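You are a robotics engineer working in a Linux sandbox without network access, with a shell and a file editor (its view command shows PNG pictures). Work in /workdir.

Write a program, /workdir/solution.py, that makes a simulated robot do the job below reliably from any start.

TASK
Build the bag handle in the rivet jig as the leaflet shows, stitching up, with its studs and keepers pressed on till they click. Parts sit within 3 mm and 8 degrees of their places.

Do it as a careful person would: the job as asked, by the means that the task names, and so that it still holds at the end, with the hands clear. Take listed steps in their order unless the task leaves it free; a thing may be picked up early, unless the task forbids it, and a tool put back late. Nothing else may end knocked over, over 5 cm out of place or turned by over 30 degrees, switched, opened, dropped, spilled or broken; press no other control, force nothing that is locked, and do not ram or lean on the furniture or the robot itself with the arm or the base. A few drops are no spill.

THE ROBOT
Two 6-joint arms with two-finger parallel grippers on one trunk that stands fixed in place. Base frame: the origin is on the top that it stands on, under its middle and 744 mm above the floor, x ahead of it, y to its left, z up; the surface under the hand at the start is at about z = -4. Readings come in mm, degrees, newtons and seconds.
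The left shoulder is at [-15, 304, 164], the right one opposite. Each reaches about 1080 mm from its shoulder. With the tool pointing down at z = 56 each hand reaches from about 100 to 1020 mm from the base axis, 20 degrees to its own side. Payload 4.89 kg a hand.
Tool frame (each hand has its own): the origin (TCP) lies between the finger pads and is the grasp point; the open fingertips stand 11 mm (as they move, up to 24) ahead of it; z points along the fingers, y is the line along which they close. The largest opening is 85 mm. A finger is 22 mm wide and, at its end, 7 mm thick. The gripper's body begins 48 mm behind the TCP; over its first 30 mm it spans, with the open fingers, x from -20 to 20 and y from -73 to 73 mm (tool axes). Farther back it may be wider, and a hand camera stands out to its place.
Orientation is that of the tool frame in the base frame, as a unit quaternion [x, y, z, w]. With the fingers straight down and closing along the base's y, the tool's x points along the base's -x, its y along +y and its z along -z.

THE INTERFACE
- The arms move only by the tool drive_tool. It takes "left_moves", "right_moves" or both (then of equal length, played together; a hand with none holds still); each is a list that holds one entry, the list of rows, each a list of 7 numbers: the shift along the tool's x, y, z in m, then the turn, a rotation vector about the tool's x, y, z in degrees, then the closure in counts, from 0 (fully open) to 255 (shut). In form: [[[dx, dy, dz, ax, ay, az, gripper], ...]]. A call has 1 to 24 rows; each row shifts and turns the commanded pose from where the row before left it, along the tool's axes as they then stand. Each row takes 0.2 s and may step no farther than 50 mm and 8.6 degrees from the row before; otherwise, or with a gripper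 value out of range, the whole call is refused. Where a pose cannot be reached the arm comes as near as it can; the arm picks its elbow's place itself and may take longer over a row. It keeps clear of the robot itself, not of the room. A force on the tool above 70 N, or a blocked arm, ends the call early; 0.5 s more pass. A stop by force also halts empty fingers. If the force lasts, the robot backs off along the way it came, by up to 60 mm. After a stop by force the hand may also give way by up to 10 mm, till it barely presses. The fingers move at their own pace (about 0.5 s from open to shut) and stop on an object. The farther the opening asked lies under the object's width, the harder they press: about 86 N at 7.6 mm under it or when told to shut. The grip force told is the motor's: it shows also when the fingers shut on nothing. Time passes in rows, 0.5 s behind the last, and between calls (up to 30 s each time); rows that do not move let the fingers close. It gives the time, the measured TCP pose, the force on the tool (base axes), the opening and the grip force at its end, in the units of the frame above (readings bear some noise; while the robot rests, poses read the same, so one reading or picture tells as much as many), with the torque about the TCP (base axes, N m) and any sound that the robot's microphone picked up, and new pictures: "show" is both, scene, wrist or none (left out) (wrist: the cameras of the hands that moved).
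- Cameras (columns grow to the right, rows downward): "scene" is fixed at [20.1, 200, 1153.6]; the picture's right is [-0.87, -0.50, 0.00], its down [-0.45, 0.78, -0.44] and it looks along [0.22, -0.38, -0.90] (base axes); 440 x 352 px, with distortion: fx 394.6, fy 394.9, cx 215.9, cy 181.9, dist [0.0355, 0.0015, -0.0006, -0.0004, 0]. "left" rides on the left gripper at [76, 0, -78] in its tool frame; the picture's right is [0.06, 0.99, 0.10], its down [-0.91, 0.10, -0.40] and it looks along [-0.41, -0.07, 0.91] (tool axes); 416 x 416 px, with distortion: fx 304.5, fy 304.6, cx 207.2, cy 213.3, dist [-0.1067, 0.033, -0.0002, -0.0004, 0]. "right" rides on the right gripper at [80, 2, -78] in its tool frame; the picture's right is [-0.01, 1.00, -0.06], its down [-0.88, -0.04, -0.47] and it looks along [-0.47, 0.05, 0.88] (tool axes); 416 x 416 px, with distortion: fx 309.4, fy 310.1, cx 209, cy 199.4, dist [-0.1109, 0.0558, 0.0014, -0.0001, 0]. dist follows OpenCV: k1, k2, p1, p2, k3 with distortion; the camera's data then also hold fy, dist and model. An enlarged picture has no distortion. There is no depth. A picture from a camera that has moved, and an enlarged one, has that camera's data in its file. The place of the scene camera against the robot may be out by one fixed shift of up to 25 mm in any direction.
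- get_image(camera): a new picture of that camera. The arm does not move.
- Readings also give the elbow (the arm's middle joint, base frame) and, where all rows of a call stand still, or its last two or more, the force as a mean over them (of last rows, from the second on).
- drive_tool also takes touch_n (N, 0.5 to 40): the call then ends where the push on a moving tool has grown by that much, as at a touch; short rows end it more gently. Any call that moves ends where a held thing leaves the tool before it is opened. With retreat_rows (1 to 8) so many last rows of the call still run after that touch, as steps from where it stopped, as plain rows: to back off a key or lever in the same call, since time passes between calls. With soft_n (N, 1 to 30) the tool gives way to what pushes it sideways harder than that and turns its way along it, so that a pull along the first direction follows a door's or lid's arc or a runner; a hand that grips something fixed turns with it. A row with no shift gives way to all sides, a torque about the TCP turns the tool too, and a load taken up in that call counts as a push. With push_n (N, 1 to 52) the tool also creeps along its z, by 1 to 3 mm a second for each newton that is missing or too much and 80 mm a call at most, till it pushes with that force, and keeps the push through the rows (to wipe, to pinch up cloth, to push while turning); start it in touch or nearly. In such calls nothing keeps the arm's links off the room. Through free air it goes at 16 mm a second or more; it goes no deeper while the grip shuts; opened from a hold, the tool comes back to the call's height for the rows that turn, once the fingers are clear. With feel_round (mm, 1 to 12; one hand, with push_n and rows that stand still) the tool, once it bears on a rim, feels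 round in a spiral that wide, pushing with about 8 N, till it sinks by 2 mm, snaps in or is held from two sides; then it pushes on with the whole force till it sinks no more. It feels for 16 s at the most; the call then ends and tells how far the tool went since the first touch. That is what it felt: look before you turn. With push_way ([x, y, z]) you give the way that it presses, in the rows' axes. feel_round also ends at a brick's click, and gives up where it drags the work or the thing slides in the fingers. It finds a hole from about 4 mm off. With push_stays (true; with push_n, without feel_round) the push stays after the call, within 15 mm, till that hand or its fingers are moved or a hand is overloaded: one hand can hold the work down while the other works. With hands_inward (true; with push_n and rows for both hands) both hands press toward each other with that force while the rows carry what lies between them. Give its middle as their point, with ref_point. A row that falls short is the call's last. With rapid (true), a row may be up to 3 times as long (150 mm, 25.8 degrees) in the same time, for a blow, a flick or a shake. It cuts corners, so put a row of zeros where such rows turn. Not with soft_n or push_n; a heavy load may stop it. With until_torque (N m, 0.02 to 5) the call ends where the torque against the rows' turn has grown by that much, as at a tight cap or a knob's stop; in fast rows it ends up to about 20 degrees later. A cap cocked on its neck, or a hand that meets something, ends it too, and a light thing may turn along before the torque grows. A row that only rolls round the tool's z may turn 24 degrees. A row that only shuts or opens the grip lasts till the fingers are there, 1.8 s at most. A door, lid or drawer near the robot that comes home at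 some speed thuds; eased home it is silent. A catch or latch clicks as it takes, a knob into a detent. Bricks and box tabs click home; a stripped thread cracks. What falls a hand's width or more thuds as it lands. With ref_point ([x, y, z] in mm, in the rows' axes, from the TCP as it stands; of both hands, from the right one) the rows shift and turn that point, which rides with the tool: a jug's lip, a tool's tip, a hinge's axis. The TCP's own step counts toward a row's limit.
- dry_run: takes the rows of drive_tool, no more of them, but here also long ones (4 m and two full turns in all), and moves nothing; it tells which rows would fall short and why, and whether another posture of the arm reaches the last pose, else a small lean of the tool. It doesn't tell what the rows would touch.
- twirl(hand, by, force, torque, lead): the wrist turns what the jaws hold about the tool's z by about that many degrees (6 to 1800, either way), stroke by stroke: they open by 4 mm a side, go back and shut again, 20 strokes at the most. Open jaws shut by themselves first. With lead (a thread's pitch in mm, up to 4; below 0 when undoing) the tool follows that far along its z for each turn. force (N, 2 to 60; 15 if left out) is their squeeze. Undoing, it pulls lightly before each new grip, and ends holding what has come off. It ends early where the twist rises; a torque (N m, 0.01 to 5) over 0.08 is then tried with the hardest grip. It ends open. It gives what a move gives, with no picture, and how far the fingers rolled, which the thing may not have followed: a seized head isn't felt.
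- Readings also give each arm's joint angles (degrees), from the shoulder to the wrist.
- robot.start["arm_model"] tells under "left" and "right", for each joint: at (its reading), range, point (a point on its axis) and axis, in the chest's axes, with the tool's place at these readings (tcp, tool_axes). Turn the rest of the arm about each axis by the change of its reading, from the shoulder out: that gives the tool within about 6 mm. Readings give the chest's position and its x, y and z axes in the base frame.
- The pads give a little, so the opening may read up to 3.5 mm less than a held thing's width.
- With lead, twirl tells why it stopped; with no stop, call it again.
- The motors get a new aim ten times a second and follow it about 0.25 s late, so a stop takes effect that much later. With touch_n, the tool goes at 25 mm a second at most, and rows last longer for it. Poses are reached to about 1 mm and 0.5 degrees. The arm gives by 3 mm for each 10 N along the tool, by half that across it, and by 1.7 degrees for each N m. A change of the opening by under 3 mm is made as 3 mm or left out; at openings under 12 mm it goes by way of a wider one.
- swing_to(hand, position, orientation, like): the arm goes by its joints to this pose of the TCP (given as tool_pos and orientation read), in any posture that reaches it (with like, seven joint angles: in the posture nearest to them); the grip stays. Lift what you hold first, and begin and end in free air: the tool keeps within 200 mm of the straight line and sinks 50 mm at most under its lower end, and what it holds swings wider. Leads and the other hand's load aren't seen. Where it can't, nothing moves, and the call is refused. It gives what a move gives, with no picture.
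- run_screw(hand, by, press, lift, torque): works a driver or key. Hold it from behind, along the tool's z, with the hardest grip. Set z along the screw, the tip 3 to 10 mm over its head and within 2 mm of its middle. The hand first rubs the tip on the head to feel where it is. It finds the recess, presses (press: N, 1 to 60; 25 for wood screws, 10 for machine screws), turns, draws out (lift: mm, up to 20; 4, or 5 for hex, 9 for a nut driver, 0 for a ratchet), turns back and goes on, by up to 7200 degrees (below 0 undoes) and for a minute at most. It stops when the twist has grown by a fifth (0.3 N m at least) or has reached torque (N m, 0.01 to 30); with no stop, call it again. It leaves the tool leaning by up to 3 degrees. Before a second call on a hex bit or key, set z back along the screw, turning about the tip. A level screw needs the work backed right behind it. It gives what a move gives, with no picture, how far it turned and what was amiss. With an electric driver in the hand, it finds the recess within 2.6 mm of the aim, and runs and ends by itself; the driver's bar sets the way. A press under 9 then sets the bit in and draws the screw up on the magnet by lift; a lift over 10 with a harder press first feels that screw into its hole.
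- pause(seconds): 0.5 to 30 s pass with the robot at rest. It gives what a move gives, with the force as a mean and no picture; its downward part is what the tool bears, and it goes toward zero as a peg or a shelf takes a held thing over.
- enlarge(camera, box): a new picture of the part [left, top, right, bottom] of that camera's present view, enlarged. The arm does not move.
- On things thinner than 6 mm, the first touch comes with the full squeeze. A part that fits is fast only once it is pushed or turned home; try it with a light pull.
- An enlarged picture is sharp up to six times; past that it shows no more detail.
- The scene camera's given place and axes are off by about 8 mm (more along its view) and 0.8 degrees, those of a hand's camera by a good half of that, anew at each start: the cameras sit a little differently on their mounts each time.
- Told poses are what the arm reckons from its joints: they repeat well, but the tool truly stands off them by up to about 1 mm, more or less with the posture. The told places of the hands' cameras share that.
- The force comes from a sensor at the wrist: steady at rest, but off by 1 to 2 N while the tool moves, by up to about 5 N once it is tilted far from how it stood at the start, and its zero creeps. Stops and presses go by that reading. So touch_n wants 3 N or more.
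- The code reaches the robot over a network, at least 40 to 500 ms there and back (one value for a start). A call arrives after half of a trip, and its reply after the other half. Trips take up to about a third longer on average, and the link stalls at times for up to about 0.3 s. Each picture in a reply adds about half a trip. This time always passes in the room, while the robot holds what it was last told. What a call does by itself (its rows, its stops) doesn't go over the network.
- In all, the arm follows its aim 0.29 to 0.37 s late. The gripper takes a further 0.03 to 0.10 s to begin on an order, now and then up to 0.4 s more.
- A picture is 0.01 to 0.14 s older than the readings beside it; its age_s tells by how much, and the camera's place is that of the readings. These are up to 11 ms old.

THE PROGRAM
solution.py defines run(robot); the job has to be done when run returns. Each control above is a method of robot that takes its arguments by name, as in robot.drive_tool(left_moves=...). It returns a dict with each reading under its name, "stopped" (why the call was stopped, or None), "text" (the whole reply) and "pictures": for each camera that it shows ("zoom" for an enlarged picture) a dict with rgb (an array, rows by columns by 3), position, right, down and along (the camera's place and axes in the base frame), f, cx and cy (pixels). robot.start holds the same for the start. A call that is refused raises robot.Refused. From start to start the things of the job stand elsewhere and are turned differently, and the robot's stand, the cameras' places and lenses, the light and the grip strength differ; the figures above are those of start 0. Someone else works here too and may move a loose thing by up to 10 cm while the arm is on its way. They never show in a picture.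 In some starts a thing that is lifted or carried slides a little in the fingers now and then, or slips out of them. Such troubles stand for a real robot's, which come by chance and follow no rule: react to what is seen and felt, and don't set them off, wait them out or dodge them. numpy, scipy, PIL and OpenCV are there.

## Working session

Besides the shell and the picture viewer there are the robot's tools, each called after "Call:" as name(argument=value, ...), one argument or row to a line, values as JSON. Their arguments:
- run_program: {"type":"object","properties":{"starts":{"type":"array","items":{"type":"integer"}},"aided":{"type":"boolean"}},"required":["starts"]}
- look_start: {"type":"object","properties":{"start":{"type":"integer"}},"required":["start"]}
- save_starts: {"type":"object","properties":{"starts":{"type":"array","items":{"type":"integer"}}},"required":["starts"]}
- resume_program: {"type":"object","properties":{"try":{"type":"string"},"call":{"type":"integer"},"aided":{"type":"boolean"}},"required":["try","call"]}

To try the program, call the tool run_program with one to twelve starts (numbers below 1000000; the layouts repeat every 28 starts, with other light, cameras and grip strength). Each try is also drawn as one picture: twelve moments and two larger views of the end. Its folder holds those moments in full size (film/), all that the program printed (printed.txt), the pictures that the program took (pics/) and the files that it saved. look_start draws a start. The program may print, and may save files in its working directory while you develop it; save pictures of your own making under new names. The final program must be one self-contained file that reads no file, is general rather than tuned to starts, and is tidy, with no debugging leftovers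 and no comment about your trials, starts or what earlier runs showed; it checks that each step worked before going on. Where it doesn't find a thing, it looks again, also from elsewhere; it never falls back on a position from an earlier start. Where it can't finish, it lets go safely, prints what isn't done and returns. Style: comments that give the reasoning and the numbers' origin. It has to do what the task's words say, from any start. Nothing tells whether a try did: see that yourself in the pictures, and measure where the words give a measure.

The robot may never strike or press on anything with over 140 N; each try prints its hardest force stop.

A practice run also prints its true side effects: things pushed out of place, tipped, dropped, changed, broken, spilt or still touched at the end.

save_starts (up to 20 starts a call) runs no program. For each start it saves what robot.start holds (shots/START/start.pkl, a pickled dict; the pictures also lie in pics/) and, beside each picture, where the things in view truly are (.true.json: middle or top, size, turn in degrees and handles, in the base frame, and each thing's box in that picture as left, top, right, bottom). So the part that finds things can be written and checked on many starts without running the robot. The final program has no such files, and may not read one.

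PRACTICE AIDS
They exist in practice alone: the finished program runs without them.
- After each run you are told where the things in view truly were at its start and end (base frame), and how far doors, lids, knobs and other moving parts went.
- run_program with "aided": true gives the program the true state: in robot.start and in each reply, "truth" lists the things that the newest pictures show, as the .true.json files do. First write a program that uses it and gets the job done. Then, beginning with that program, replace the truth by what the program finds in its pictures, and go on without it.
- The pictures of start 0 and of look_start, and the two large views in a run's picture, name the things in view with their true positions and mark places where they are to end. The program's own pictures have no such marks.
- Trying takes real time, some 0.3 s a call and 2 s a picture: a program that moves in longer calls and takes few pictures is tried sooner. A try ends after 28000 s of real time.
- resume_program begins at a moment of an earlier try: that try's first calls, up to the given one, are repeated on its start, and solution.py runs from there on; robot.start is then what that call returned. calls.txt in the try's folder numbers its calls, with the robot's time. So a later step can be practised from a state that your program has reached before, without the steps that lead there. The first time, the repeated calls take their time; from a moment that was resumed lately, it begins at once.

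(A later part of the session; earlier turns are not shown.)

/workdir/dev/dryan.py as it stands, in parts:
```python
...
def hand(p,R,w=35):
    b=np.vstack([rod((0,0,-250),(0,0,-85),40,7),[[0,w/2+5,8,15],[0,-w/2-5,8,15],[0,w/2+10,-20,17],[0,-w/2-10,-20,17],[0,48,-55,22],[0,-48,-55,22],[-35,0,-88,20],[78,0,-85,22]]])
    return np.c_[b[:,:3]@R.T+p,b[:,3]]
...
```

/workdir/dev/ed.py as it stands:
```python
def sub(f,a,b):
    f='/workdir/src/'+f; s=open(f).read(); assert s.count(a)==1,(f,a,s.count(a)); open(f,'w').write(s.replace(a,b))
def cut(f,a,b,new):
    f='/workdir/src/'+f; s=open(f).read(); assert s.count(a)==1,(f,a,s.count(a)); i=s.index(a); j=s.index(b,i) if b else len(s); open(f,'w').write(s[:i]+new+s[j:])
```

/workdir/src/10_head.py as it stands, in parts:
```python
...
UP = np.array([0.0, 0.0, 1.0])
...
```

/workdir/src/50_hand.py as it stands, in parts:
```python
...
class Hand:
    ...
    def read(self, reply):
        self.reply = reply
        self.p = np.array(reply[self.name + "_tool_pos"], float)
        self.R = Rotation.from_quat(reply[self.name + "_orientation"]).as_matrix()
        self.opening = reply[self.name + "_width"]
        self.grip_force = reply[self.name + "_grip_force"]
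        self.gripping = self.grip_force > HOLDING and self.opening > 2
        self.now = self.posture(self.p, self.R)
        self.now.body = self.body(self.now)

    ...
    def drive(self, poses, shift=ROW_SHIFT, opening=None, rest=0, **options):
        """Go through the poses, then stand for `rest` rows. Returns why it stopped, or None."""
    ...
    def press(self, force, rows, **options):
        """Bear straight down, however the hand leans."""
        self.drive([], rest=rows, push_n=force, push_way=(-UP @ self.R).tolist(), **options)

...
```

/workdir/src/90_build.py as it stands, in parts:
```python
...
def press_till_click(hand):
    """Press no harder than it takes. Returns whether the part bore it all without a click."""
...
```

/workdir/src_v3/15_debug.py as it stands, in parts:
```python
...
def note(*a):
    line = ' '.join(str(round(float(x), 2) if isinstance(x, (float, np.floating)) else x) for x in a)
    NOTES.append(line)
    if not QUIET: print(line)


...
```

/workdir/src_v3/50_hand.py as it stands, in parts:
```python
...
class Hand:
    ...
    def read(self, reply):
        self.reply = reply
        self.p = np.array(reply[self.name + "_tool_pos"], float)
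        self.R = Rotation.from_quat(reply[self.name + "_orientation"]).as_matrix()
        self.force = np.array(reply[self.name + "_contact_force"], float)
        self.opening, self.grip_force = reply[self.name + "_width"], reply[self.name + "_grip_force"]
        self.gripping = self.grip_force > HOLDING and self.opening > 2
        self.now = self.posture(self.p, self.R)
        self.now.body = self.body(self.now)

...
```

```bash
cd /workdir && cat src/90_build.py src/95_run.py
```

```text
# ---------------------------------------------------------------------------------------------
# Building
# ---------------------------------------------------------------------------------------------
KIT = {"post": 5, "beige": 1, "black": 1, "core": 1, "tab": 2, "stud": 5, "keeper": 2}
OVER_POSTS = 34.0  # a part is brought over the bar this high: the posts stand 16 mm above it
# A part that has found its seat stops less than this above it (a stud or keeper rests on its
# catch, 1.5 mm high); one that has missed the post stops 4 mm high or more.
FOUND_SEAT = 3.5
FOUND_POCKET = 1.8  # likewise for a post, which stops 3 mm high on its pocket's rim
PRESSES = (12, 22, 32, 42, 50, 60)  # N: a push fit takes up to 49, and friction some more
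# Where a part ends on the jig, from how far above that it is let down slowly, and how it may face.
Seat = collections.namedtuple("Seat", "name along up lead yaws")


def seats(bottom, top):
    """The leaflet's steps."""
    return ([Seat("post", x, -POCKET_DEPTH, 7, ANY_YAW) for x in POCKETS]
            + [Seat(bottom, 0, 0, 22, ALONG), Seat("core", 0, LEATHER, 18, ALONG),
               Seat("tab", POCKETS[0], LEATHER, 18, (180,)),
               Seat("tab", POCKETS[4], LEATHER, 18, (0,)), Seat(top, 0, 2 * LEATHER, 15, ALONG)]
            + [Seat("stud", x, 3 * LEATHER, 11, ANY_YAW) for x in POCKETS]
            + [Seat("keeper", x, 3 * LEATHER - 9, 13, ALONG) for x in (-87.5, 87.5)])


def seated(jig, seat):
    """The poses in which the part may sit."""
    return [Part(seat.name, jig.at((seat.along, 0, seat.up)), turn("z", jig.yaw + yaw), jig.scale)
            for yaw in seat.yaws]


def carry(hand, seat):
    """Bring the held part over its seat. Returns the pose in which it is to sit, or None."""
    options, over = [], (OVER_POSTS - seat.up) * UP
    for goal in seated(hand.jig, seat):
        p, R = pose_for(hand.held, goal)
        cost, rest = hand.trouble([(p, R), (p + over, R)])
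        cost += 2 * crowding(p, R, hand.opening, hand.jig.guides())
        cost += crowding(p, R, hand.opening + RELEASE, hand.jig.guides())
        options.append((cost, goal, rest))
    for cost, goal, rest in sorted(options, key=lambda option: option[0]):
        p, R = pose_for(hand.held, goal)
        if cost < np.inf and hand.other.park(rest) and hand.travel(p + over, R, then=[(p, R)]):
            note("carry", seat.name, seat.along, "yaw", wrap(bearing(-R[:, 0]) - hand.jig.yaw), "cost", cost, min(o[0] for o in options))
            return goal
    return None


def lower(hand, seat, goal):
    """Let the held part down into its seat, feeling for it if need be."""
    limit = FOUND_POCKET if seat.name == "post" else FOUND_SEAT
    for radius in (2, 3, 4):
        look_in_hand(hand)
        p, R = pose_for(hand.held, goal)
        if not hand.drive([(p + seat.lead * UP, R)], 5, rest=1, touch_n=8):
            hand.drive([(p - UP, R)], 1.5, touch_n=5)
        note("PLACE", seat.name, hand.p - p, hand.force)
        # A light touch does not tell whether a post is right down in its shallow pocket.
        short = hand.p[2] - p[2]
        if short < seat.lead and (seat.name == "post" or short > limit - 0.5):
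            hand.press(8, rows=1, feel_round=radius)
            note("  felt", hand.p - p, hand.force)
        if hand.p[2] - p[2] < limit and (hand.snapped or apart(hand.p, p) < radius + 2.5):
            return
        hand.rise(seat.lead, pace=5)
        hand.drive([(p + (OVER_POSTS - seat.up) * UP, R)], 5)
    raise Mishap(goal, "does not go into its seat")


def press_till_click(hand):
    """Press no harder than it takes. Returns whether the part bore it all without a click."""
    heights = []
    for force in PRESSES:
        hand.press(min(force, 52), rows=6)
        if force > 52:  # more cannot be asked for, but the arm is a spring of 0.4 mm a newton
            hand.drive([(hand.p - 0.4 * (force - 52) * UP, hand.R)], 2, rest=3)
        note("  press", force, hand.p, hand.force)
        heights.append(hand.p[2])
        sliding = heights[0] - heights[-1] > 4  # the catch itself gives by 1.5 mm
        if hand.snapped or sliding:
            break
    hand.press(4, rows=4)  # ease off, or the next move would start from the strained arm's aim
    note("  eased", hand.p, hand.force)
    return not (hand.snapped or sliding)


def press_in_grip(hand, goal):
    """Press on a keeper till it latches or slides in the pads. The hardest grip keeps it square."""
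    hand.squeeze(hand.opening - 9)
    p, R = pose_for(hand.held, goal)
    # It latches within 3 mm of its place on the top strip, which has 1.5 mm of play either way.
    for shift in (0, -2.5, 2.5, 0):
        hand.drive([(hand.p + 4 * UP, R), (p + 5 * UP + shift * goal.R[:, 0], R)], 2, rest=1)
        hand.drive([(hand.p - 6 * UP, R)], 1.5, touch_n=5)
        if not press_till_click(hand):
            break


def press_with_fingertips(hand, goal):
    """Press home a stud or keeper that rests on its catch."""
    top = goal.at((0, 0, goal.bounds()[1][2])) + fingertip(0) * UP
    R = aim(bearing(-hand.R[:, 0]))
    hand.drive([(top + 14 * UP, R)])
    hand.squeeze(0)
    touched = hand.drive([(top - 4 * UP, R)], 1.5, touch_n=4)
    note("  top", hand.p - top, hand.force)
    if touched and hand.p[2] - top[2] < 6:
        press_till_click(hand)
    hand.rise(25, pace=10)


def fit_in_seat(view, goal):
    """The best fit at a seat, of the part lying as it should or as it does when it has caught."""
    if goal.name == "post":
        doubts = {0: (3, 3, 0.7, 0.5, 0.5, 2), COCKED: (3, 3, 0.7, 3, 3, 2)}
        poses = [goal.turned(turn("z", yaw) @ turn("y", COCKED)).moved(POCKET_DEPTH / 2 * UP)
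                 for yaw in range(0, 360, 30)] + [goal]
    else:  # only a long strip shows its height well; the others are tried at certain heights
        doubts = {0: (3, 3, 2 if goal.kind.holes == len(POCKETS) else 0.5, 0.3, 1, 2)}
        poses = [goal.turned(goal.R @ turn("z", yaw / goal.kind.holes)).moved(z * UP)
                 for yaw in (-3, 0, 3) for z in (0, 7, 14)]
    seeds = [goal, *view.search(poses, goal.R.T[:2], (3, 3))]
    return max((view.refine(seed, goal.R, doubts[seed.lie]) for seed in seeds),
               key=lambda fit: fit.trust - DEPTH_DOUBT * (fit.lie > 0 or fit.p[2] > goal.p[2] + 4))


def look_down(hand, point, yaws):
    """Bring the camera over a point, facing one of the ways. Returns whether it is in view."""
    for R in map(aim, yaws):
        cost, rest = hand.trouble([(point + HOVER * UP, R)], 45)
        if cost < np.inf and hand.other.park(rest) and hand.travel(point + HOVER * UP, R, 45):
            return True
    # A hand that has just let go there may see it without turning.
    hand.drive([(at_height(hand.p, max(point[2] + HOVER, hand.p[2])), hand.R)], opening=45, rest=1)
    return apart(hand.p, point) < 130 and hand.preview().shows(point, 40)


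def sits(hand, seat):
    """Whether pictures show the post or the leather in its seat; None if none could be taken."""
    goal, facing, verdict = seated(hand.jig, seat)[0], bearing(-hand.R[:, 0]), None
    for yaws in ((0, 30, -30), (90, -90, 60, -60), (180, 150, 210)):
        if not look_down(hand, goal.p, np.add(facing, yaws)):
            continue
        verdict = False
        view = Edges(keep("check", hand.zoom(goal.box(8)), part=(goal.name, goal.p, goal.R, goal.scale)), goal)
        found = fit_in_seat(view, goal)
        LOG[-1]["fit"] = (found.name, found.p, found.R, found.scale, found.trust)
        note("check", len(LOG) - 1, seat.name, (found.p - goal.p) @ goal.R, "turn", angle_between(found.R, goal.R), found.slant, "trust", found.trust)
        # Of leather on the jig the edges on the shady side may not show, and the heights of its
        # ends are seen to 4 mm only. Lying on something, it has one end 6 mm high or more.
        shown = (found.trust > SEEN and view.brassy(found) if seat.name == "post"
                 else found.trust > 0.4 and dyed(view.picture, found, seat.name))
        raised = (found.box() - goal.box())[:, 2]
        if shown and found.lie:
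            break
        if shown and apart(found.p, goal.p) < (2.2 if seat.name == "post" else 3) \
                and -3 < raised.min() and raised.max() < 5.5:
            return True
    return verdict


class Builder:
    """Works through the leaflet's steps, beginning a step again when something goes wrong."""

    def __init__(self, place, order):
        self.stock = Stock(place)
        self.picker = Picker(place, self.stock)
        self.steps = seats(*order)

    def to_do(self):
        return [seat for seat in self.steps if seat not in self.stock.built]

    def check_layer(self, names):
        """Something that fell or was fetched from the jig may have upset what was built."""
        hand = self.picker.hand.other
        hand.other.park()
        for seat in self.stock.built:
            if seat.name in names and sits(hand, seat) is False:
                raise Mishap(self.stock.built.pop(seat), "is no longer in its seat")

    def fit(self, seat):
        goals, clicks = seated(self.stock.jig, seat), seat.name in ("stud", "keeper")
        hand, goal = self.picker.take(seat.name, goals), goals[0]
        picture = look_in_hand(hand)
        if seat.name == "black" and dyed(picture, hand.held.moved(hand.p, hand.R), "flesh"):
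            self.picker.turn_over()
            raise Mishap(goal, "lay with its stitching down")
        if self.stock.upset and seat.name in ("beige", "black"):  # about to cover a layer for good
            self.check_layer(("core", "tab") if seat.up else ("post",))
        hand.snapped = False
        try:
            goal = carry(hand, seat) or hand.park() and carry(hand, seat)
            if not goal:
                raise Mishap(goals[0], "cannot be brought to the jig in this grip")
            lower(hand, seat, goal)
            if seat.name == "keeper" and not hand.snapped:
                press_in_grip(hand, goal)
        except Mishap as mishap:
            # A part that leaves the fingers over its seat may have dropped in, or snapped on.
            if hand.held or not (hand.snapped if clicks else apart(mishap.part.p, goal.p) < 10):
                raise
        let_go(hand)
        if seat.name == "stud" or seat.name == "keeper" and not hand.snapped:
            press_with_fingertips(hand, goal)
        if clicks:
            hand.rise(20)
            if not hand.snapped:
                raise Mishap(goal, "did not click on")
        elif not sits(hand, seat):
            raise Mishap(goal, "is not seen in its seat")
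        self.stock.built[seat] = goal

    def recover(self, part):
        """Get the hand free after a mishap, and see where the part has got to."""
        hand = self.picker.hand
        if hand.held:
            held = hand.held
            if part.kind.round:  # a lost one may be in the seat already, so look there first
                self.stock.expect(part)
            try:
                self.picker.set_down(held.R.T)
            except Mishap as mishap:
                self.recover(mishap.part)
            if part.name == held.name:
                return
        elif hand.opening < WIDE_OPEN - RELEASE:
            let_go(hand)
        self.stock.look_round(part)
        # What has been missed time and again may merely look like the part: others then go first.
        self.stock.expect(part, 0.3 if self.picker.misses(part.middle()) > 3 else 1.0)

    def build(self):
        self.stock.survey(KIT)
        mishaps = collections.Counter()
        while self.to_do():
            seat = self.to_do()[0]
            try:
                self.fit(seat)
            except Mishap as mishap:
                note("MISHAP", mishap, self.picker.hand.p, self.picker.hand.reply["t"])
                print(f"Trying again: {mishap}.")
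                mishaps[seat] += 1
                self.recover(mishap.part)
                if mishaps[seat] > 15:
                    raise Failed(mishap) from None


def run(robot):
    place, builder = Workplace(robot), None
    try:
        order = place.read_leaflet()
        jig = place.find_jig()
        for hand in place.hands:
            place.calibrate(hand, jig)
            jig = hand.jig
        builder = Builder(place, order)
        builder.build()
        print("The handle is built; all studs and keepers have clicked.")
    except Exception as reason:  # whatever it is, the hands still have to let go and get clear
        missing = collections.Counter(seat.name for seat in builder.to_do()) if builder else KIT
        listed = ", ".join(f"{count} x {KINDS[name].title}" for name, count in missing.items())
        print(f"The handle is not finished: {reason}. Still to be fitted: {listed}.")
    for hand in place.hands:
        with contextlib.suppress(Failed, Mishap, robot.Refused):
            if hand.held:
                builder.picker.set_down(hand.held.R.T)
    for hand in place.hands:
        with contextlib.suppress(Failed, Mishap, robot.Refused):
            hand.park()
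```

```bash
cd /workdir && cat > /tmp/k1.py <<'E'
import glob,re,os
import numpy as np
for f in sorted(glob.glob('runs/0[4-6]*/notes.txt')):
    L=open(f).read().split('\n')
    i=0
    while i<len(L):
        if L[i].startswith('PLACE keeper'):
            s=[];j=i+1;z0=None
            while j<len(L) and not L[j].startswith(('hover','PLACE','MISHAP','held','inspect')):
                m=re.match(r'\s+press (\d+) \[(.*?)\] \[(.*?)\]',L[j])
                if m:
                    z=float(m[2].split()[2]); F=float(m[3].split()[2])
                    if m[1]=='12': z0=z
                    s.append(f"{m[1]}:{z0-z:.1f}")
                elif 'snap' in L[j]: s.append('SNAP'+('+F' if 'limit' in L[j] else ''))
                elif 'limit' in L[j]: s.append('FORCE')
                elif L[j].startswith('  top'): s.append('| tips')
                j+=1
            print(f.split('/')[1],' '.join(s))
            i=j
        else: i+=1
E
python3 /tmp/k1.py > /tmp/k1.txt; wc -l /tmp/k1.txt; grep -c tips /tmp/k1.txt; grep -E "tips|FORCE|\+F" /tmp/k1.txt | tail -70
```

```text
132 /tmp/k1.txt
13
040_start202 12:0.0 22:0.6 32:5.8 42:18.3 50:18.4 52:18.4 12:0.0 22:0.2 32:0.1 42:0.2 50:0.2 52:0.2 12:0.0 22:0.1 32:0.2 42:0.5 50:0.5 52:0.5 12:0.0 22:0.1 32:0.1 42:0.2 50:0.2 52:0.2 | tips 12:0.0 22:0.1 32:0.5 SNAP 42:1.6
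040_start202 12:0.0 22:0.1 32:3.6 42:16.8 50:18.4 52:18.4 12:0.0 22:0.3 32:0.3 42:0.4 50:0.4 52:0.4 12:0.0 22:0.1 32:0.4 42:0.5 50:0.5 52:0.5 12:0.0 22:0.1 32:0.1 42:0.1 50:0.1 52:0.2 | tips 12:0.0 22:0.2 32:0.5 42:0.8 SNAP 50:1.7
040_start204 12:0.0 22:-0.2 32:2.0 42:6.4 50:20.1 52:20.4 12:0.0 22:-0.1 32:0.0 42:0.5 50:0.6 52:0.6 12:0.0 22:0.0 32:0.1 42:0.2 50:0.2 52:0.2 12:0.0 22:0.1 32:0.6 42:0.6 50:0.6 52:0.6 | tips 12:0.0 22:0.4 32:0.6 42:0.6 SNAP 50:1.8
047_start219 12:0.0 22:0.4 32:6.2 | tips 12:0.0 22:0.7 SNAP 32:1.6
047_start219 12:0.0 22:0.7 32:7.1 | tips 12:0.0 22:0.3 32:0.5 SNAP 42:1.7
048_start227 12:0.0 22:0.1 32:3.6 42:6.9 | tips SNAP 12:0.0
051_start241 12:0.0 22:3.2 32:11.5 | tips 12:0.0 22:0.3 32:0.5 42:0.9 SNAP 50:1.9
051_start241 12:0.0 22:3.2 32:11.1 | tips 12:0.0 22:0.4 32:0.7 SNAP 42:1.7
051_start249 12:0.0 22:0.3 32:1.3 42:6.2 | tips 12:0.0 22:0.3 32:0.4 42:0.6 SNAP 50:1.4
056_start264 12:0.0 22:0.2 32:6.3 | tips 12:0.0 22:0.3 32:0.6 42:0.8 SNAP 50:1.6
056_start264 12:0.0 22:0.1 32:6.9 | tips 12:0.0 22:0.3 SNAP 32:1.5
060_start275 12:0.0 22:0.6 32:2.6 42:16.5 | tips 12:0.0 22:0.2 32:0.4 42:0.6 SNAP 50:1.7
060_start275 12:0.0 22:0.2 32:2.7 FORCE 42:17.4 | tips 12:0.0 22:0.1 32:0.4 42:0.6 SNAP 50:1.7
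```

```bash
cd /workdir && grep -v -E "tips|FORCE|\+F" /tmp/k1.txt | grep -E "32:" | tail -60; echo; grep -B3 -A1 "passed its limit" runs/05*/notes.txt | cut -c1-190 | tail -120
```

```text
040_start204 12:0.0 22:0.2 SNAP 32:3.1
043_start209 12:0.0 22:0.2 32:0.2 SNAP 42:1.7
043_start209 12:0.0 22:0.1 SNAP 32:1.5
046_start217 12:0.0 22:0.3 SNAP 32:7.3
046_start218 12:0.0 22:1.7 SNAP 32:8.5
047_start221 12:0.0 22:0.2 32:0.5 SNAP 42:1.2
047_start221 12:0.0 22:0.2 32:0.6 42:1.0 SNAP 50:1.4
047_start224 12:0.0 22:0.2 32:0.4 SNAP 42:2.2
047_start224 12:0.0 22:0.2 32:0.4 42:0.5 SNAP 50:7.1
047_start225 12:0.0 22:1.3 SNAP 32:6.0
048_start230 12:0.0 22:0.1 SNAP 32:6.0
049_start230 12:0.0 22:0.1 SNAP 32:6.0
049_start237 12:0.0 22:0.3 32:0.5 42:1.0 SNAP 50:1.4
049_start237 12:0.0 22:0.4 32:0.6 42:0.7 SNAP 50:1.4
051_start243 12:0.0 22:0.3 32:3.8 SNAP 42:13.1
051_start243 12:0.0 22:0.7 32:4.0 SNAP 42:14.9
051_start244 12:0.0 22:0.2 32:0.5 SNAP 42:4.9
051_start244 12:0.0 22:0.2 32:0.7 SNAP 42:4.5
051_start249 12:0.0 22:0.4 SNAP 32:2.2
054_start257 12:0.0 22:0.2 SNAP 32:1.3
055_start257 12:0.0 22:0.6 SNAP 32:1.8
056_start257 12:0.0 22:0.2 SNAP 32:1.5
056_start263 12:0.0 22:-0.1 SNAP 32:1.4
056_start266 12:0.0 22:0.3 SNAP 32:1.8
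056_start266 12:0.0 22:0.2 SNAP 32:1.3
056_start268 12:0.0 22:0.4 SNAP 32:1.7
056_start269 12:0.0 22:0.1 32:0.2 42:0.4 SNAP 50:1.2
056_start269 12:0.0 22:0.2 32:0.5 42:0.8 SNAP 50:2.3
060_start276 12:0.0 22:0.2 SNAP 32:4.0
060_start281 12:0.0 22:0.4 SNAP 32:1.2
060_start281 12:0.0 22:0.2 SNAP 32:1.2

runs/051_start243/notes.txt-  press 22 [ 326.2 -149.2   66. ] [-2.  -0.5 21.3]
runs/051_start243/notes.txt-  press 32 [ 326.2 -148.5   65.7] [-2.3 -1.2 32.1]
runs/051_start243/notes.txt-  press 42 [ 326.4 -148.5   65.5] [-3.4 -1.2 40.4]
runs/051_start243/notes.txt:   >> 894.8 heard: snap | stopped in row 6 (right hand): the force on the tool passed its limit at 70 N (the readings are from after the stop)
runs/051_start243/notes.txt-  press 50 [ 326.2 -148.6   65.8] [-1.4 -1.   3.8]
```

```bash
cd /workdir && cat src/15_debug.py src/96_debug.py dev/mkres.py dev/x_257.py dev/ed.py; grep -v tips /tmp/k1.txt | grep -E "12:0.0.*12:0.0" | head
```

```text
import pickle, time
np.set_printoptions(precision=2, suppress=True, linewidth=200)
LOG = []
RINGS = []
TRUTH = [None]
QUIET = False
NOTES = []
def note(*a):
    line = ' '.join(str(round(float(x), 2) if isinstance(x, (float, np.floating)) else x) for x in a)
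    NOTES.append(line)
    if not QUIET: print(line)


def keep(tag, picture, **more):
    right, down, along = picture.told_axes.T
    data = dict(rgb=picture.rgb, position=picture.told_place, right=right, down=down, along=along, f=picture.focal[0], fy=picture.focal[1], cx=picture.middle[0] + .5, cy=picture.middle[1] + .5, dist=picture.dist)
    hand = picture.hand
    LOG.append(dict(tag=tag, hand=hand.name, data=data, p=picture.tool_p, R=picture.tool_R, opening=picture.opening, error=hand.camera_error.copy(), grey=hand.grey, jig=None if hand.jig is None else hand.jig.numbers, other=(hand.other.p, hand.other.R), t=hand.reply["t"], truth=TRUTH[-1], **more))
    return picture


TRACE = []
def odd(hand, rows, options):
    TRACE.append(dict(t=hand.reply["t"], hand=hand.name, rows=rows, options=options, p=hand.p, R=hand.R, force=hand.force, opening=hand.opening, stopped=hand.reply["stopped"], held=hand.held and hand.held.name, grip=hand.reply[hand.name + "_grip_force"]))
    lines = [l for l in hand.reply["text"].split("\n") if not l.startswith(("t:", "left_", "right_", "chest ", "left joints", "right joints", "head pan", "stops so far", "hardest press"))]
    lines = [l.replace("the force on the tool changed by as much as was asked", "touch").split("; the commanded")[0] for l in lines]
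    if lines: note("   >>", round(hand.reply["t"], 1), " | ".join(lines)[:260])


def wrap(degrees, period=360.0):
    return (degrees + period / 2) % period - period / 2


Hand.force = property(lambda h: np.array(h.reply[h.name + "_contact_force"], float))


# mkres.py RUN TIME [extra.py]: writes dev/main_r.py that restores the state at that time (hands empty); prints the call number
import pickle,re,sys,numpy as np
run,t=sys.argv[1],float(sys.argv[2]); d='/workdir/runs/'+run
log=pickle.load(open(d+'/log.pkl','rb')); notes=open(d+'/notes.txt').read()
sheet=[float(x) for x in re.search(r'^leaflet \[(.*?)\]',notes,re.M).group(1).split()]
order=re.search(r'^leaflet .*\] \S+ (.*)',notes,re.M).group(1)
reach={n:max(float(a),float(b)) for n,a,b in re.findall(r'^border (\w+) (\S+) (\S+)',notes,re.M)}
H={e['hand']:(np.round(e['error'],4).tolist(),np.round(e['grey'],4).tolist(),np.round(e['jig'],4).tolist()) for e in log if e['grey'] is not None}
built=[(b[0],np.round(b[1],2).tolist(),float(np.degrees(np.arctan2(b[2][1,0],b[2][0,0])))) for b in next(e for e in log if 'built' in e and e['t']>=t)['built']]
call=[int(l.split()[0]) for l in open(d+'/calls.txt') if l[0].isdigit() and float(l.split()[1])<=t+0.05][-1]
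extra=open(sys.argv[3]).read() if len(sys.argv)>3 else 'def go(builder):\n    builder.build()\n'
open('/workdir/dev/main_r.py','w').write(f'''{extra}
def run(robot):
    global QUIET
    QUIET = True
    robot.start["pictures"] = {{n: robot.get_image(camera=n)["pictures"][n] for n in ("left", "right")}}
    place = Workplace(robot)
    for hand in place.hands:
        e, g, j = {H}[hand.name]
        hand.camera_error, hand.grey, hand.jig, hand.asked_opening = np.array(e), np.array(g), Jig(j), hand.opening
    place.side_border = lambda side, outward: [*-outward, {reach}[side.hand.name]]
    place.fence(np.array({sheet}), [hand.preview() for hand in place.hands])
    place.table, place.scale = hand.jig.table, hand.jig.scale
    builder = Builder(place, {order})
    for seat, (name, p, yaw) in zip(builder.steps, {built}):
        builder.stock.built[seat] = Part(name, np.array(p), turn("z", yaw), place.scale)
        KIT[name] -= 1
    try:
        go(builder)
        print("done", round(builder.picker.hand.reply["t"]))
    except Failed as reason:
        print("FAILED", reason)
    finally:
        pickle.dump(LOG, open('log.pkl', 'wb')); pickle.dump(TRACE, open('trace.pkl', 'wb')); open('notes.txt', 'w').write('\\n'.join(NOTES) + '\\n')
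''')
print('call',call,'built',len(built))
def go(builder):
    s = builder.stock
    for seat in builder.steps[:8]:
        s.built[seat] = seated(s.jig, seat)[0]
        KIT[seat.name] -= 1
    tab = Part("tab", np.array([290, -222, s.jig.table + 18]), turn("z", -113), s.jig.scale)
    builder.picker.vacated = [tab]
    builder.picker.hand = builder.picker.place.hands[1]
    s.look_round(tab)
    s.expect(tab)
    builder.build()
def sub(f,a,b):
    f='/workdir/src/'+f; s=open(f).read(); assert s.count(a)==1,(f,a,s.count(a)); open(f,'w').write(s.replace(a,b))
def cut(f,a,b,new):
    f='/workdir/src/'+f; s=open(f).read(); assert s.count(a)==1,(f,a,s.count(a)); i=s.index(a); j=s.index(b,i) if b else len(s); open(f,'w').write(s[:i]+new+s[j:])
```

```bash
cd /workdir && cat > /tmp/e.py <<'E'
exec(open('/workdir/dev/ed.py').read())
sub('90_build.py','''PRESSES = (12, 22, 32, 42, 50, 60)  # N: a push fit takes up to 49, and friction some more
''','''HARDEST_PRESS = 55.0  # N: a push fit takes up to 49, and friction some more
''')
cut('90_build.py','def press_till_click','def press_in_grip','''def press_till_click(hand):
    """Press no harder than it takes. Returns whether the part bore it all without a click.

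    The arm is a spring, and a step of 2.5 mm adds some 7 N. Asked for a force instead, it would
    run away and strike the jig if the part slid in the pads.
    """
    height, ended = hand.p[2], False
    for _ in range(12):
        stopped = hand.drive([(hand.p - 2.5 * UP, hand.R)], 1.3, rest=2)
        sliding = height - hand.p[2] > 3  # the catch itself gives by 1.5 mm
        ended = stopped or sliding or hand.snapped
        note("  press", round(hand.force[2]), hand.p, hand.force)
        if ended or hand.force[2] > HARDEST_PRESS:
            break
    hand.press(4, rows=4)  # ease off, or the next move would start from the strained arm's aim
    note("  eased", hand.p, hand.force)
    return not ended


''')
sub('50_hand.py','''        self.grip_force = reply[self.name + "_grip_force"]
''','''        self.force = np.array(reply[self.name + "_contact_force"], float)
        self.grip_force = reply[self.name + "_grip_force"]
''')
open('/workdir/src/96_debug.py','w').write('')
E
python3 /tmp/e.py; cat dev/mk.sh dev/final.py | head -60; python3 dev/mkres.py 060_start275 620.3 && dev/mk.sh dev/main_r.py
```

```text
#!/bin/bash
# mk.sh main.py : build solution.py from the parts plus a main
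cd /workdir; cat src/*.py $1 > solution.py; python3 -m py_compile solution.py
import ast,glob,re
s=''.join(open(f).read() for f in sorted(glob.glob('/workdir/src/*.py')) if 'debug' not in f)
lines=[l for l in s.split('\n') if not re.match(r'\s*((if .*: )?note\(|odd\(|LOG\[|RINGS\.|TRUTH\[|first = found.trust)',l)]
s='\n'.join(lines)
for n in ast.walk(ast.parse(s)):
    if isinstance(n,ast.Call) and getattr(n.func,'id','')=='keep':
        l=lines[n.lineno-1]; a=n.args[1]
        lines[n.lineno-1]=l[:n.col_offset]+l[a.col_offset:a.end_col_offset]+l[n.end_col_offset:]
s='\n'.join(lines).rstrip()+'\n'
assert not re.search(r'\b(note|keep|odd)\(|LOG|RINGS|TRUTH|QUIET',s)
compile(s,'s','exec'); open('/workdir/solution.py','w').write(s)
for i,l in enumerate(s.split('\n'),1):
    if len(l)>100: print(i,len(l),l.strip()[:60])
print(s.count('\n'),'lines')
call 407 built 14
```

Call:
resume_program(
  try="060_start275",
  call=407,
)

```text
start 275: the program crashed; ended at 662 s after 23 calls; force stops 0; side effects: none; picture: runs/061_start275/film.png
truly, at the start (base frame, mm): stitched black top strip middle [311.0, 398.0, 12.0], turned -147.0 degrees; red core strip middle [285.0, 447.0, 12.0], turned 37.0 degrees; beige lining strip middle [343.0, 343.0, 12.0], turned 27.0 degrees; brown ring tab middle [218.0, -302.0, 10.0], turned -71.0 degrees; brown ring tab middle [272.0, -287.0, 11.0], turned -86.0 degrees; brass rivet post middle [399.0, 1.0, 0.0], turned -68.0 degrees; brass rivet post middle [416.0, -342.0, 0.0], turned -95.0 degrees; brass keeper middle [510.0, -380.0, -4.0], turned -111.0 degrees; brass keeper middle [458.0, -230.0, -4.0], turned 123.0 degrees; silver dome stud middle [253.0, -195.0, -3.0], turned 97.0 degrees; silver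 dome stud middle [342.0, -269.0, -3.0], turned -118.0 degrees; silver dome stud middle [407.0, -74.0, -3.0], turned 118.0 degrees; silver dome stud middle [328.0, -311.0, -3.0], turned 31.0 degrees; leaflet middle [634.0, 25.0, 123.0], turned -90.0 degrees; tab rest middle [241.0, -286.0, 0.0], turned -86.0 degrees
truly, at the end (base frame, mm): stitched black top strip middle [267.0, 27.0, 13.0], turned -89.0 degrees; red core strip middle [268.0, 27.0, 17.0], turned 91.0 degrees; beige lining strip middle [267.0, 26.0, 20.0], turned -89.0 degrees; brown ring tab middle [270.0, -105.0, 16.0], turned -89.0 degrees; brown ring tab middle [265.0, 157.0, 16.0], turned 92.0 degrees; brass keeper middle [510.0, -380.0, -4.0], turned -111.0 degrees; brass keeper middle [458.0, -230.0, -4.0], turned 123.0 degrees; silver dome stud middle [268.0, -25.0, 28.0], turned -153.0 degrees; silver dome stud middle [267.0, 78.0, 28.0], turned -67.0 degrees; silver dome stud middle [268.0, 27.0, 28.0], turned 84.0 degrees; silver dome stud middle [121.0, -68.0, -3.0], turned -148.0 degrees; tab rest middle [241.0, -286.0, 0.0], turned -86.0 degrees; leather rest middle [315.0, 396.0, 1.0], turned -63.0 degrees
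Traceback (most recent call last):
  File "solution.py", line 2444, in run
    go(builder)
    ~~^^^^^^^^^
  File "solution.py", line 2426, in go
    builder.build()
    ~~~~~~~~~~~~~^^
  File "solution.py", line 2391, in build
    self.fit(seat)
    ~~~~~~~~^^^^^^
  File "solution.py", line 2336, in fit
    hand, goal = self.picker.take(seat.name, goals), goals[0]
                 ~~~~~~~~~~~~~~~~^^^^^^^^^^^^^^^^^^
  File "solution.py", line 2054, in take
    part, grasp = self.find(name, goals)
                  ~~~~~~~~~^^^^^^^^^^^^^
  File "solution.py", line 2000, in find
    part, grasp = self.examine(sighting, goals)
                  ~~~~~~~~~~~~^^^^^^^^^^^^^^^^^
  File "solution.py", line 1986, in examine
    expected, part = part, inspect(grasp.hand, part, self.stock, stray)
                           ~~~~~~~^^^^^^^^^^^^^^^^^^^^^^^^^^^^^^^^^^^^^
  File "solution.py", line 1895, in inspect
    note("inspect", len(LOG) - 1, part.name, found.p, found.p - part.p, "yaw", wrap(found.yaw - part.yaw), "slant", found.slant, "trust", first, found.trust, "stray" * stray)
                                                                               ^^^^
NameError: name 'wrap' is not defined. Did you mean: 'Grasp'?
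```

```bash
cd /workdir && cat > src/96_debug.py <<'E'
def wrap(degrees, period=360.0):
    return (degrees + period / 2) % period - period / 2


E
dev/mk.sh dev/main_r.py
```

```text
(no output)
```

Call:
resume_program(
  try="060_start275",
  call=407,
)

```text
start 275: the program ran to its end; ended at 841 s after 136 calls; force stops 1, the hardest at 70 N; side effects: none; picture: runs/062_start275/film.png
truly, at the start (base frame, mm): stitched black top strip middle [311.0, 398.0, 12.0], turned -147.0 degrees; red core strip middle [285.0, 447.0, 12.0], turned 37.0 degrees; beige lining strip middle [343.0, 343.0, 12.0], turned 27.0 degrees; brown ring tab middle [218.0, -302.0, 10.0], turned -71.0 degrees; brown ring tab middle [272.0, -287.0, 11.0], turned -86.0 degrees; brass rivet post middle [399.0, 1.0, 0.0], turned -68.0 degrees; brass rivet post middle [416.0, -342.0, 0.0], turned -95.0 degrees; brass keeper middle [510.0, -380.0, -4.0], turned -111.0 degrees; brass keeper middle [458.0, -230.0, -4.0], turned 123.0 degrees; silver dome stud middle [253.0, -195.0, -3.0], turned 97.0 degrees; silver dome stud middle [342.0, -269.0, -3.0], turned -118.0 degrees; silver dome stud middle [407.0, -74.0, -3.0], turned 118.0 degrees; silver dome stud middle [328.0, -311.0, -3.0], turned 31.0 degrees; leaflet middle [634.0, 25.0, 123.0], turned -90.0 degrees; tab rest middle [241.0, -286.0, 0.0], turned -86.0 degrees
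truly, at the end (base frame, mm): beige lining strip middle [267.0, 28.0, 20.0], turned -89.0 degrees; brown ring tab middle [270.0, -105.0, 17.0], turned -89.0 degrees; brown ring tab middle [265.0, 159.0, 17.0], turned 92.0 degrees; brass keeper middle [266.0, 110.0, 19.0], turned -89.0 degrees; silver dome stud middle [267.0, 78.0, 28.0], turned -67.0 degrees; silver dome stud middle [268.0, 27.0, 28.0], turned 84.0 degrees; silver dome stud middle [266.0, 140.0, 28.0], turned -105.0 degrees; leather rest middle [315.0, 396.0, 1.0], turned -63.0 degrees; leaflet middle [634.0, 25.0, 123.0], turned -90.0 degrees; tab rest middle [241.0, -286.0, 0.0], turned -86.0 degrees
done 841
```

```bash
cd /workdir && grep -E "PLACE|press|eased|top|>>|MISHAP" runs/062_start275/notes.txt | cut -c1-150
```

```text
   >> 684.0 stopped in row 8 (left hand): touch
PLACE stud [ 0.47 -0.43  1.61] [-0.4  0.4  2. ]
   >> 691.9 stopped in row 12 (left hand): touch
  top [ 0.74 -0.03  1.55] [0.2 0.6 2.1]
  press 6 [266.4 138.9  58.6] [0.1 0.6 5.9]
  press 12 [266.6 139.1  58.4] [-0.2  0.4 11.7]
   >> 696.5 heard: snap
  press 15 [266.6 138.8  57. ] [-1.   1.4 15.3]
  eased [266.4 138.6  57.5] [-0.6  0.7  4.9]
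   >> 727.0 stopped in row 10 (right hand): touch
PLACE keeper [-0.56  0.42  1.09] [0.6 0.8 1. ]
   >> 732.2 stopped in row 5 (right hand): touch
  press 5 [268.7 -56.8  41.4] [-0.2  0.6  5. ]
  press 14 [269.  -56.7  41.2] [-2.5 -0.9 13.7]
  press 19 [269.3 -56.8  41. ] [-4.   0.6 19. ]
  press 23 [269.4 -56.5  40.2] [-4.1 -1.6 23.2]
  press 27 [269.4 -56.4  39.4] [-3.7 -0.3 27. ]
  press 31 [269.4 -56.4  38.2] [-4.5 -1.4 30.7]
  eased [269.3 -57.1  38.8] [0.6 1.6 5.2]
   >> 751.4 stopped in row 12 (right hand): touch
  top [-0.09  0.83  1.06] [0.7 0.6 0.3]
  press 5 [268.7 -55.   48.9] [0.1 0.  4.6]
  press 13 [268.8 -54.9  48.6] [-2.4  1.  13.1]
  press 18 [268.7 -55.3  48.5] [-1.2  0.9 18. ]
  press 23 [268.7 -55.2  48.3] [-2.1  0.  23.3]
  press 29 [268.7 -55.1  48.2] [-3.3 -1.  29.1]
  press 35 [268.7 -54.9  48.1] [-4.4 -2.  34.7]
  press 43 [268.6 -54.6  47.7] [-5.9 -3.7 43.2]
  press 49 [268.6 -54.5  47.6] [-6.8 -4.7 48.7]
   >> 765.4 heard: snap
  press 53 [268.2 -54.8  47.1] [-9.  -6.  53.3]
   >> 766.3 stopped in row 3 (right hand): the force on the tool passed its limit at 70 N (the readings are from after the stop)
  eased [268.4 -55.   47.7] [-0.6  0.7  2.8]
   >> 798.2 stopped in row 10 (right hand): touch
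PLACE keeper [0.4  0.48 2.1 ] [0.  0.3 0.8]
   >> 802.8 stopped in row 5 (right hand): touch
  press 4 [266.1 109.2  42.7] [-0.3 -0.5  4.1]
  press 11 [266.1 109.4  42.5] [-1.2 -2.3 11.2]
  press 16 [266.  109.5  42.4] [-0.2 -2.8 15.8]
  press 21 [266.1 109.9  42.3] [-0.7 -4.4 20.8]
  press 23 [266.2 109.7  40.7] [-2.1 -3.  23.2]
  press 26 [266.5 109.7  40.1] [-2.6 -3.9 26.1]
  press 24 [266.5 110.1  36. ] [-2.2 -1.5 23.8]
  eased [266.3 109.6  36.2] [0.7 1.1 3.9]
   >> 823.5 stopped in row 12 (right hand): touch
  top [-0.    0.74  1.16] [0.1 1.  0.1]
  press 4 [266.2 109.7  49. ] [-0.6 -0.1  4.1]
  press 12 [266.3 109.8  48.8] [-1.4 -3.1 12.2]
  press 17 [266.2 110.   48.6] [-0.5 -3.5 16.7]
  press 21 [266.3 109.8  48.4] [-1.  -2.4 21. ]
  press 26 [266.4 110.1  48.3] [-1.6 -5.9 26.4]
  press 31 [266.5 110.   48.2] [-2.6 -4.8 31. ]
  press 38 [266.6 110.1  48. ] [-4.  -6.6 38.4]
  press 43 [266.7 110.2  48. ] [-4.7 -7.6 43.4]
   >> 837.5 heard: snap
  press 47 [266.5 109.8  46.6] [-5.8 -9.3 46.6]
  eased [266.4 109.5  47.6] [ 1.6 -0.6  5.4]
```

```bash
cd /workdir && sed -i 's/a step of 2.5 mm adds some 7 N/a step of 2.5 mm adds some 6 N/' src/90_build.py && cat runs/059_start276/printed.txt; ls runs/059_start276/pics | grep png | wc -l; tail -5 runs/059_start276/calls.txt; cat /tmp/z.py; cat src/70_find.py
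```

```text
Trying again: the rivet post slipped out of the fingers.
Trying again: the rivet post is not seen in its seat.
Trying again: the rivet post slipped out of the fingers.
Trying again: the stitched strip is not seen in its seat.
Trying again: the stitched strip lay with its stitching down.
Trying again: the rivet post is no longer in its seat.
The handle is not finished: no rivet post was found within reach. Still to be fitted: 1 x rivet post, 1 x stitched strip, 1 x core strip, 2 x ring tab, 1 x beige strip, 5 x dome stud, 2 x keeper.
132
607 1021.4 s dry_run
608 1024.5 s drive_tool
609 1024.6 s enlarge
610 1026.1 s dry_run
611 1029.2 s drive_tool
exec(open('/workdir/dev/common.py').read())
run=sys.argv[1]; P=np.array(eval(sys.argv[2]),float); ims=[];lab=[]
for f in sorted(glob.glob(f'/workdir/runs/{run}/pics/*zoom*.json'),key=lambda f:int(os.path.basename(f).split('_')[0])):
    d=json.load(open(f)); v=P-np.array(d['position']); z=v@d['along']
    u=d['cx']+d['f']*(v@d['right'])/z; w=d['cy']+d['f']*(v@d['down'])/z
    if 0<z<260 and 20<u<396 and 20<w<396:
        ims.append(cv2.resize(cv2.imread(f[:-5]+'.png')[...,::-1],(300,300),interpolation=cv2.INTER_AREA)); lab.append(os.path.basename(f)[:-5])
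print(lab); tile(ims[:20],5,labels=lab[:20])
# ---------------------------------------------------------------------------------------------
# Keeping track of the loose parts
# ---------------------------------------------------------------------------------------------
REST_HEIGHT = 18.0  # of the rests on which the leather lies, to about 2 mm
POST_HEIGHT = 16.0  # above the bar


def overlap(one, other):
    return flat_gap(one.balls(), other.balls()) < -3


def on_robot(point):
    """Whether a place is on the feet of the arms or the mast, whose bolts pass for small parts."""
    return (apart(point, (0, 0)) < 65 or point[0] < 10
            or np.abs(np.abs(point[:2]) - ARM_FOOT[:2]).max() < 92)


class Stock:
    """Where loose parts have been sighted, and how often each bit of the table has been seen."""

    def __init__(self, place):
        self.place, self.jig = place, place.left.jig
        self.sightings, self.refuted = [], []
        self.built = {}  # the parts that are in place, by their seats
        self.in_the_way = [self.jig.balls()]
        self.upset = False  # once something has gone wrong, parts may also lie on the jig
        self.strays = set()  # the sightings made since then: these parts may lie on any face
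        self.missing = None  # the part that last went astray, as it was last known
        cells = corners(*(np.arange(low, high, 30) for low, high in TABLE.T), [place.table])
        self.cells = cells[place.on_table(cells, 20)]
        self.dice = np.random.default_rng(0)
        self.focus_on(self.jig.middle, 650)

    # -- what is known to be there

    def slabs(self):
        """The corners of the jig's plate and bar and of the leather on it, from the bottom up."""
        return self.jig.slabs() + [part.box() for part in self.built.values() if part.kind.holes]

    def ground(self, points):
        """The height of the table, the jig or the handle under each point."""
        heights = np.full(len(points), self.jig.table)
        for slab in self.slabs():
            start, sides = slab[0, :2], slab[[2, 4], :2] - slab[0, :2]
            within = (np.asarray(points)[:, :2] - start) @ np.linalg.inv(sides)
            heights[((within > 0) & (within < 1)).all(1)] = slab[:, 2].max()
        return heights

    def levels(self, part):
        """The heights at which a part that was sighted here might rest."""
        around = part.middle() + corners(*[range(-24, 25, 8)] * 2, [0])
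        levels = {part.foot(), *self.ground(np.vstack([around, part.balls()[:, :3]]))}
        levels.add(self.jig.table + PLATE_TOP)  # the boards of the rests are about as thick
        if part.kind.holes:
            levels.add(self.jig.table + REST_HEIGHT)
            if self.jig.covers(part.balls()[:, :3]).any():
                levels.add(self.jig.middle[2] + POST_HEIGHT)
        levels = sorted(levels)
        return [level for level, lower in zip(levels, [-np.inf] + levels) if level > lower + 1.5]

    def oddness(self, part):
        """1 if a loose part cannot lie like this, in the air or inside something; 0 if it may."""
        ground = self.ground(np.vstack([part.middle(), part.box(), part.balls()[:, :3]]))
        solid = [other.middle() for other in self.built.values()
                 if other.name == part.name or other.name == "stud" and not part.kind.holes]
        solid += [box.mean(0) for box in self.jig.fittings() if not part.kind.holes]
        # The rests, the posts and the arms' base plates are not counted as ground.
        raised = part.foot() - ground.max() - REST_HEIGHT * bool(part.kind.holes)
        # A stretch of the built core, with one of its holes, has much the same outline as a tab.
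        core = (part.name == "tab" and (np.abs(self.jig.offset(part.middle())) < (75, 6)).all()
                and abs(part.R[:, 1] @ heading(self.jig.yaw)) < 0.25)
        if raised > 9 or core or part.middle()[2] + 4 < ground[0] \
                or any(apart(middle, part.middle()) < 7 for middle in solid):
            return 1.0
        sunk = ground[0] - part.foot() - POCKET_DEPTH * (part.name == "post")
        return 0.12 * (raised > 3 or sunk > 3 and not part.kind.holes)

    def plain_at(self, point):
        """Whether the plain strip, which looks much like bare flesh, has lain there all along."""
        return any(other.name == "beige" and other.trust > 0.6 and other not in self.strays
                   and flat_gap(other.balls(), np.r_[point, 0][None]) < 0
                   for other in self.sightings)

    def neighbours(self, of=None):
        """Balls round the things that the fingers must miss when they go for a part."""
        loose = [part for name in KINDS for trust, part in self.likely(name)
                 if trust > 0.5 and not (of and overlap(of, part))]
        parts = *loose, *self.built.values()
        return np.vstack(self.in_the_way + [part.balls() for part in parts])

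    def note_bump(self, hand, part):
        """Note what a finger has met: under either one, unless one is near a known thing."""
        half, neighbours = hand.opening / 2 + 4, self.neighbours(part)
        tips = corners([0], (-half, half), [fingertip(hand.opening) + 4]) @ hand.R.T + hand.p
        tips = [np.r_[tip, 6][None] for tip in tips]
        self.in_the_way += [tip for tip in tips if gap(tip, neighbours) < 8] or tips

    # -- sightings

    def paint_out_jig(self, view):
        """Give the jig and the handle the table's colour, so that only what lies on them shows."""
        def under(*bodies):
            return view.lay(np.float32(view.picture.cover(bodies))) > 0.5

        built = self.built.values()
        covered = under(*self.jig.fittings(),
                        *(part.box() for part in built if not part.kind.holes),
                        *(part.at(RING) for part in built if part.name == "tab"))
        foreign = np.zeros_like(covered)
        for slab in reversed(self.slabs()):
            top = under(slab[1::2]) & view.seen & ~ndimage.binary_dilation(covered)
            if self.upset and top.any():
                # Shade only darkens a face; a thing on it is brighter or of another tint.
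                change = view.colours - np.median(view.colours[top], 0)
                foreign |= top & ((change[..., 0] > 0.4) | (np.abs(change[..., 1:]).max(2) > 0.22))
            covered |= under(slab)
        foreign = ndimage.binary_dilation(ndimage.binary_opening(foreign, np.ones((3, 3))))
        view.colours[ndimage.binary_dilation(covered, iterations=2) & ~foreign] = wood_colour(view)

    def scan(self, picture):
        """Note the parts that a picture shows."""
        place = self.place
        spotters = [(spot_leather, REST_HEIGHT, 3.0), (spot_metal, 0, 1.5)]
        if self.missing and self.missing.name == "black":
            spotters.append((spot_overturned, 0, 1.5))
        for spot, foot, grain in spotters:
            view = place.table_view(picture, place.table + max(foot + 3, 7), grain)
            if view.seen.sum() > 400:
                self.paint_out_jig(view)
                for name, middle, yaw, trust in spot(view, place.scale):
                    p = at_height(middle, max(place.table + foot, *self.ground([middle])))
                    self.add(Part(name, p, turn("z", yaw), place.scale, trust))

    def add(self, part):
        """Note a sighting, with a trust that allows for where such a part is to be expected."""
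        def twin(other):
            return other.name == part.name and overlap(other, part)

        if self.missing and self.missing.name == part.name:  # a fallen part is harder to spot
            part.trust **= 1 - 0.5 * math.exp(-(apart(part.p, self.missing.p) / 150) ** 2)
        if part.trust < 0.15:
            return
        near = max(np.ptp(part.box(), axis=0).max() / 3, 20)
        let_downs = sum(twin(other) and apart(other.p, part.p) < near for other in self.refuted)
        part.trust *= 0.5 ** (let_downs + 1.5 * on_robot(part.p))
        twins = list(filter(twin, self.sightings))
        if part.trust >= max([other.trust for other in twins] + [0.1]):
            self.sightings = [other for other in self.sightings if other not in twins] + [part]
            if self.upset and self.strays.issuperset(twins):
                self.strays.add(part)

    def expect(self, part, trust=1.0):
        """Note where a part should have come to rest. With full trust, it is taken next."""
        settled = part.turned(turn("z", part.yaw) @ turn("y", part.lie))
        ground = self.ground([settled.middle()])[0] + REST_HEIGHT * bool(part.kind.holes)
        settled = settled.moved((settled.foot().clip(self.jig.table, ground) - settled.foot()) * UP)
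        settled.trust = trust
        self.sightings.append(settled)
        self.strays.add(settled)

    def forget(self, part):
        """Strike out what was sighted at a part's place, but not what lies on or under it."""
        self.sightings = [other for other in self.sightings if not overlap(other, part)
                          or bool(other.kind.holes) != bool(part.kind.holes) and other.trust > 0.7]

    def likely(self, name):
        """Sightings of one kind as (trust, part), the likeliest first."""
        leather = [part for part in self.sightings if part.kind.holes and part.trust > 0.6]
        rated = []
        for part in self.sightings:
            if part.name == name:
                # Rails, rings and holes pass for small parts, and a piece of the core for a tab.
                doubtful = any(other.kind.holes > part.kind.holes
                               and flat_gap(other.balls(), part.balls()) < 8 for other in leather)
                rated.append((part.trust * (0.5 if doubtful else 1), part))
        return sorted(rated, key=lambda pair: -pair[0])

    # -- searching

    def focus_on(self, point, spread):
        """Begin a new search, which starts within `spread` of the point and then widens."""
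        self.focus, self.spread, self.least_trust = point, spread, 0.6
        self.looks = np.zeros(len(self.cells))

    def look(self):
        """Scan the picture that shows most of what has been seen least round the focus."""
        place, views = self.place, []
        x, y = ((self.cells - self.focus)[:, :2] / (min(self.spread, 330), self.spread)).T
        worth = 0.15 ** self.looks * np.exp(-x ** 2 - y ** 2)
        wanted = worth > worth.max() / 30
        cells, worth = self.cells[wanted], worth[wanted]
        farthest = min(200 + self.spread, 440)
        self.spread, self.least_trust = min(1.4 * self.spread, 650), 0.88 * self.least_trust
        for cell in self.dice.choice(cells, 90, p=worth / worth.sum()):
            for hand in place.hands:
                R = aim(self.dice.uniform(-180, 180), self.dice.triangular(-24, -24, 5))
                sight = self.dice.uniform(0.8, 1) * farthest * R @ hand.camera_axes[:, 2]
                p, rest = hand.camera_at(cell - sight, R), hand.other.rests[0]
                if hand.clearance(hand.posture(p, R), rest) > ROOMY + 10 and p[0] > 50:
                    shown = place.unhidden(hand.preview(p, R), cells, rest)
                    busy = np.linalg.norm(hand.other.p - rest.p) < 20
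                    views.append((worth[shown].sum() * (1.3 if busy else 1), hand, rest, p, R))
        for _, hand, rest, p, R in sorted(views, key=lambda view: -view[0])[:8]:
            if hand.other.park(rest) and hand.travel(p, R, WIDE_OPEN):
                picture = keep("survey", hand.snap(), built=[(b.name, b.p, b.R, b.scale) for b in self.built.values()])
                self.scan(picture)
                # A part at the edge of the view may be missed, so that counts as less of a look.
                self.looks += np.mean([place.unhidden(picture, self.cells + shift, hand.other.now)
                                       for shift in corners((-16, 16), (-16, 16), [10])], 0) ** 3
                note("view", len(LOG) - 1, hand.name, p, (self.looks < 1).sum(), "t", hand.reply["t"])
                break
        self.looks[wanted] += 0.15  # or places that no camera can see would be tried for ever

    def look_round(self, part):
        """Look for a part that has gone astray."""
        self.upset, self.missing = True, part
        self.focus_on(part.middle(), 80 + np.ptp(part.box(), axis=0).max() / 2)
        self.look()
        self.look()

    def survey(self, wanted):
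        """Look round until the wanted numbers of parts have been sighted well."""
        for _ in range(9):
            if all(sum(trust > 0.7 for trust, _ in self.likely(name)) >= count
                   for name, count in wanted.items()):
                break
            self.look()
        self.least_trust = 0.45

    def best(self, name):
        """Take the likeliest sighting of a kind off the list; for a poor one, look on first."""
        for _ in range(22):
            trust, part = (self.likely(name) + [(0, None)])[0]
            if trust > self.least_trust:
                self.sightings.remove(part)
                return part
            self.look()
        raise Failed(f"no {KINDS[name].title} was found")
```

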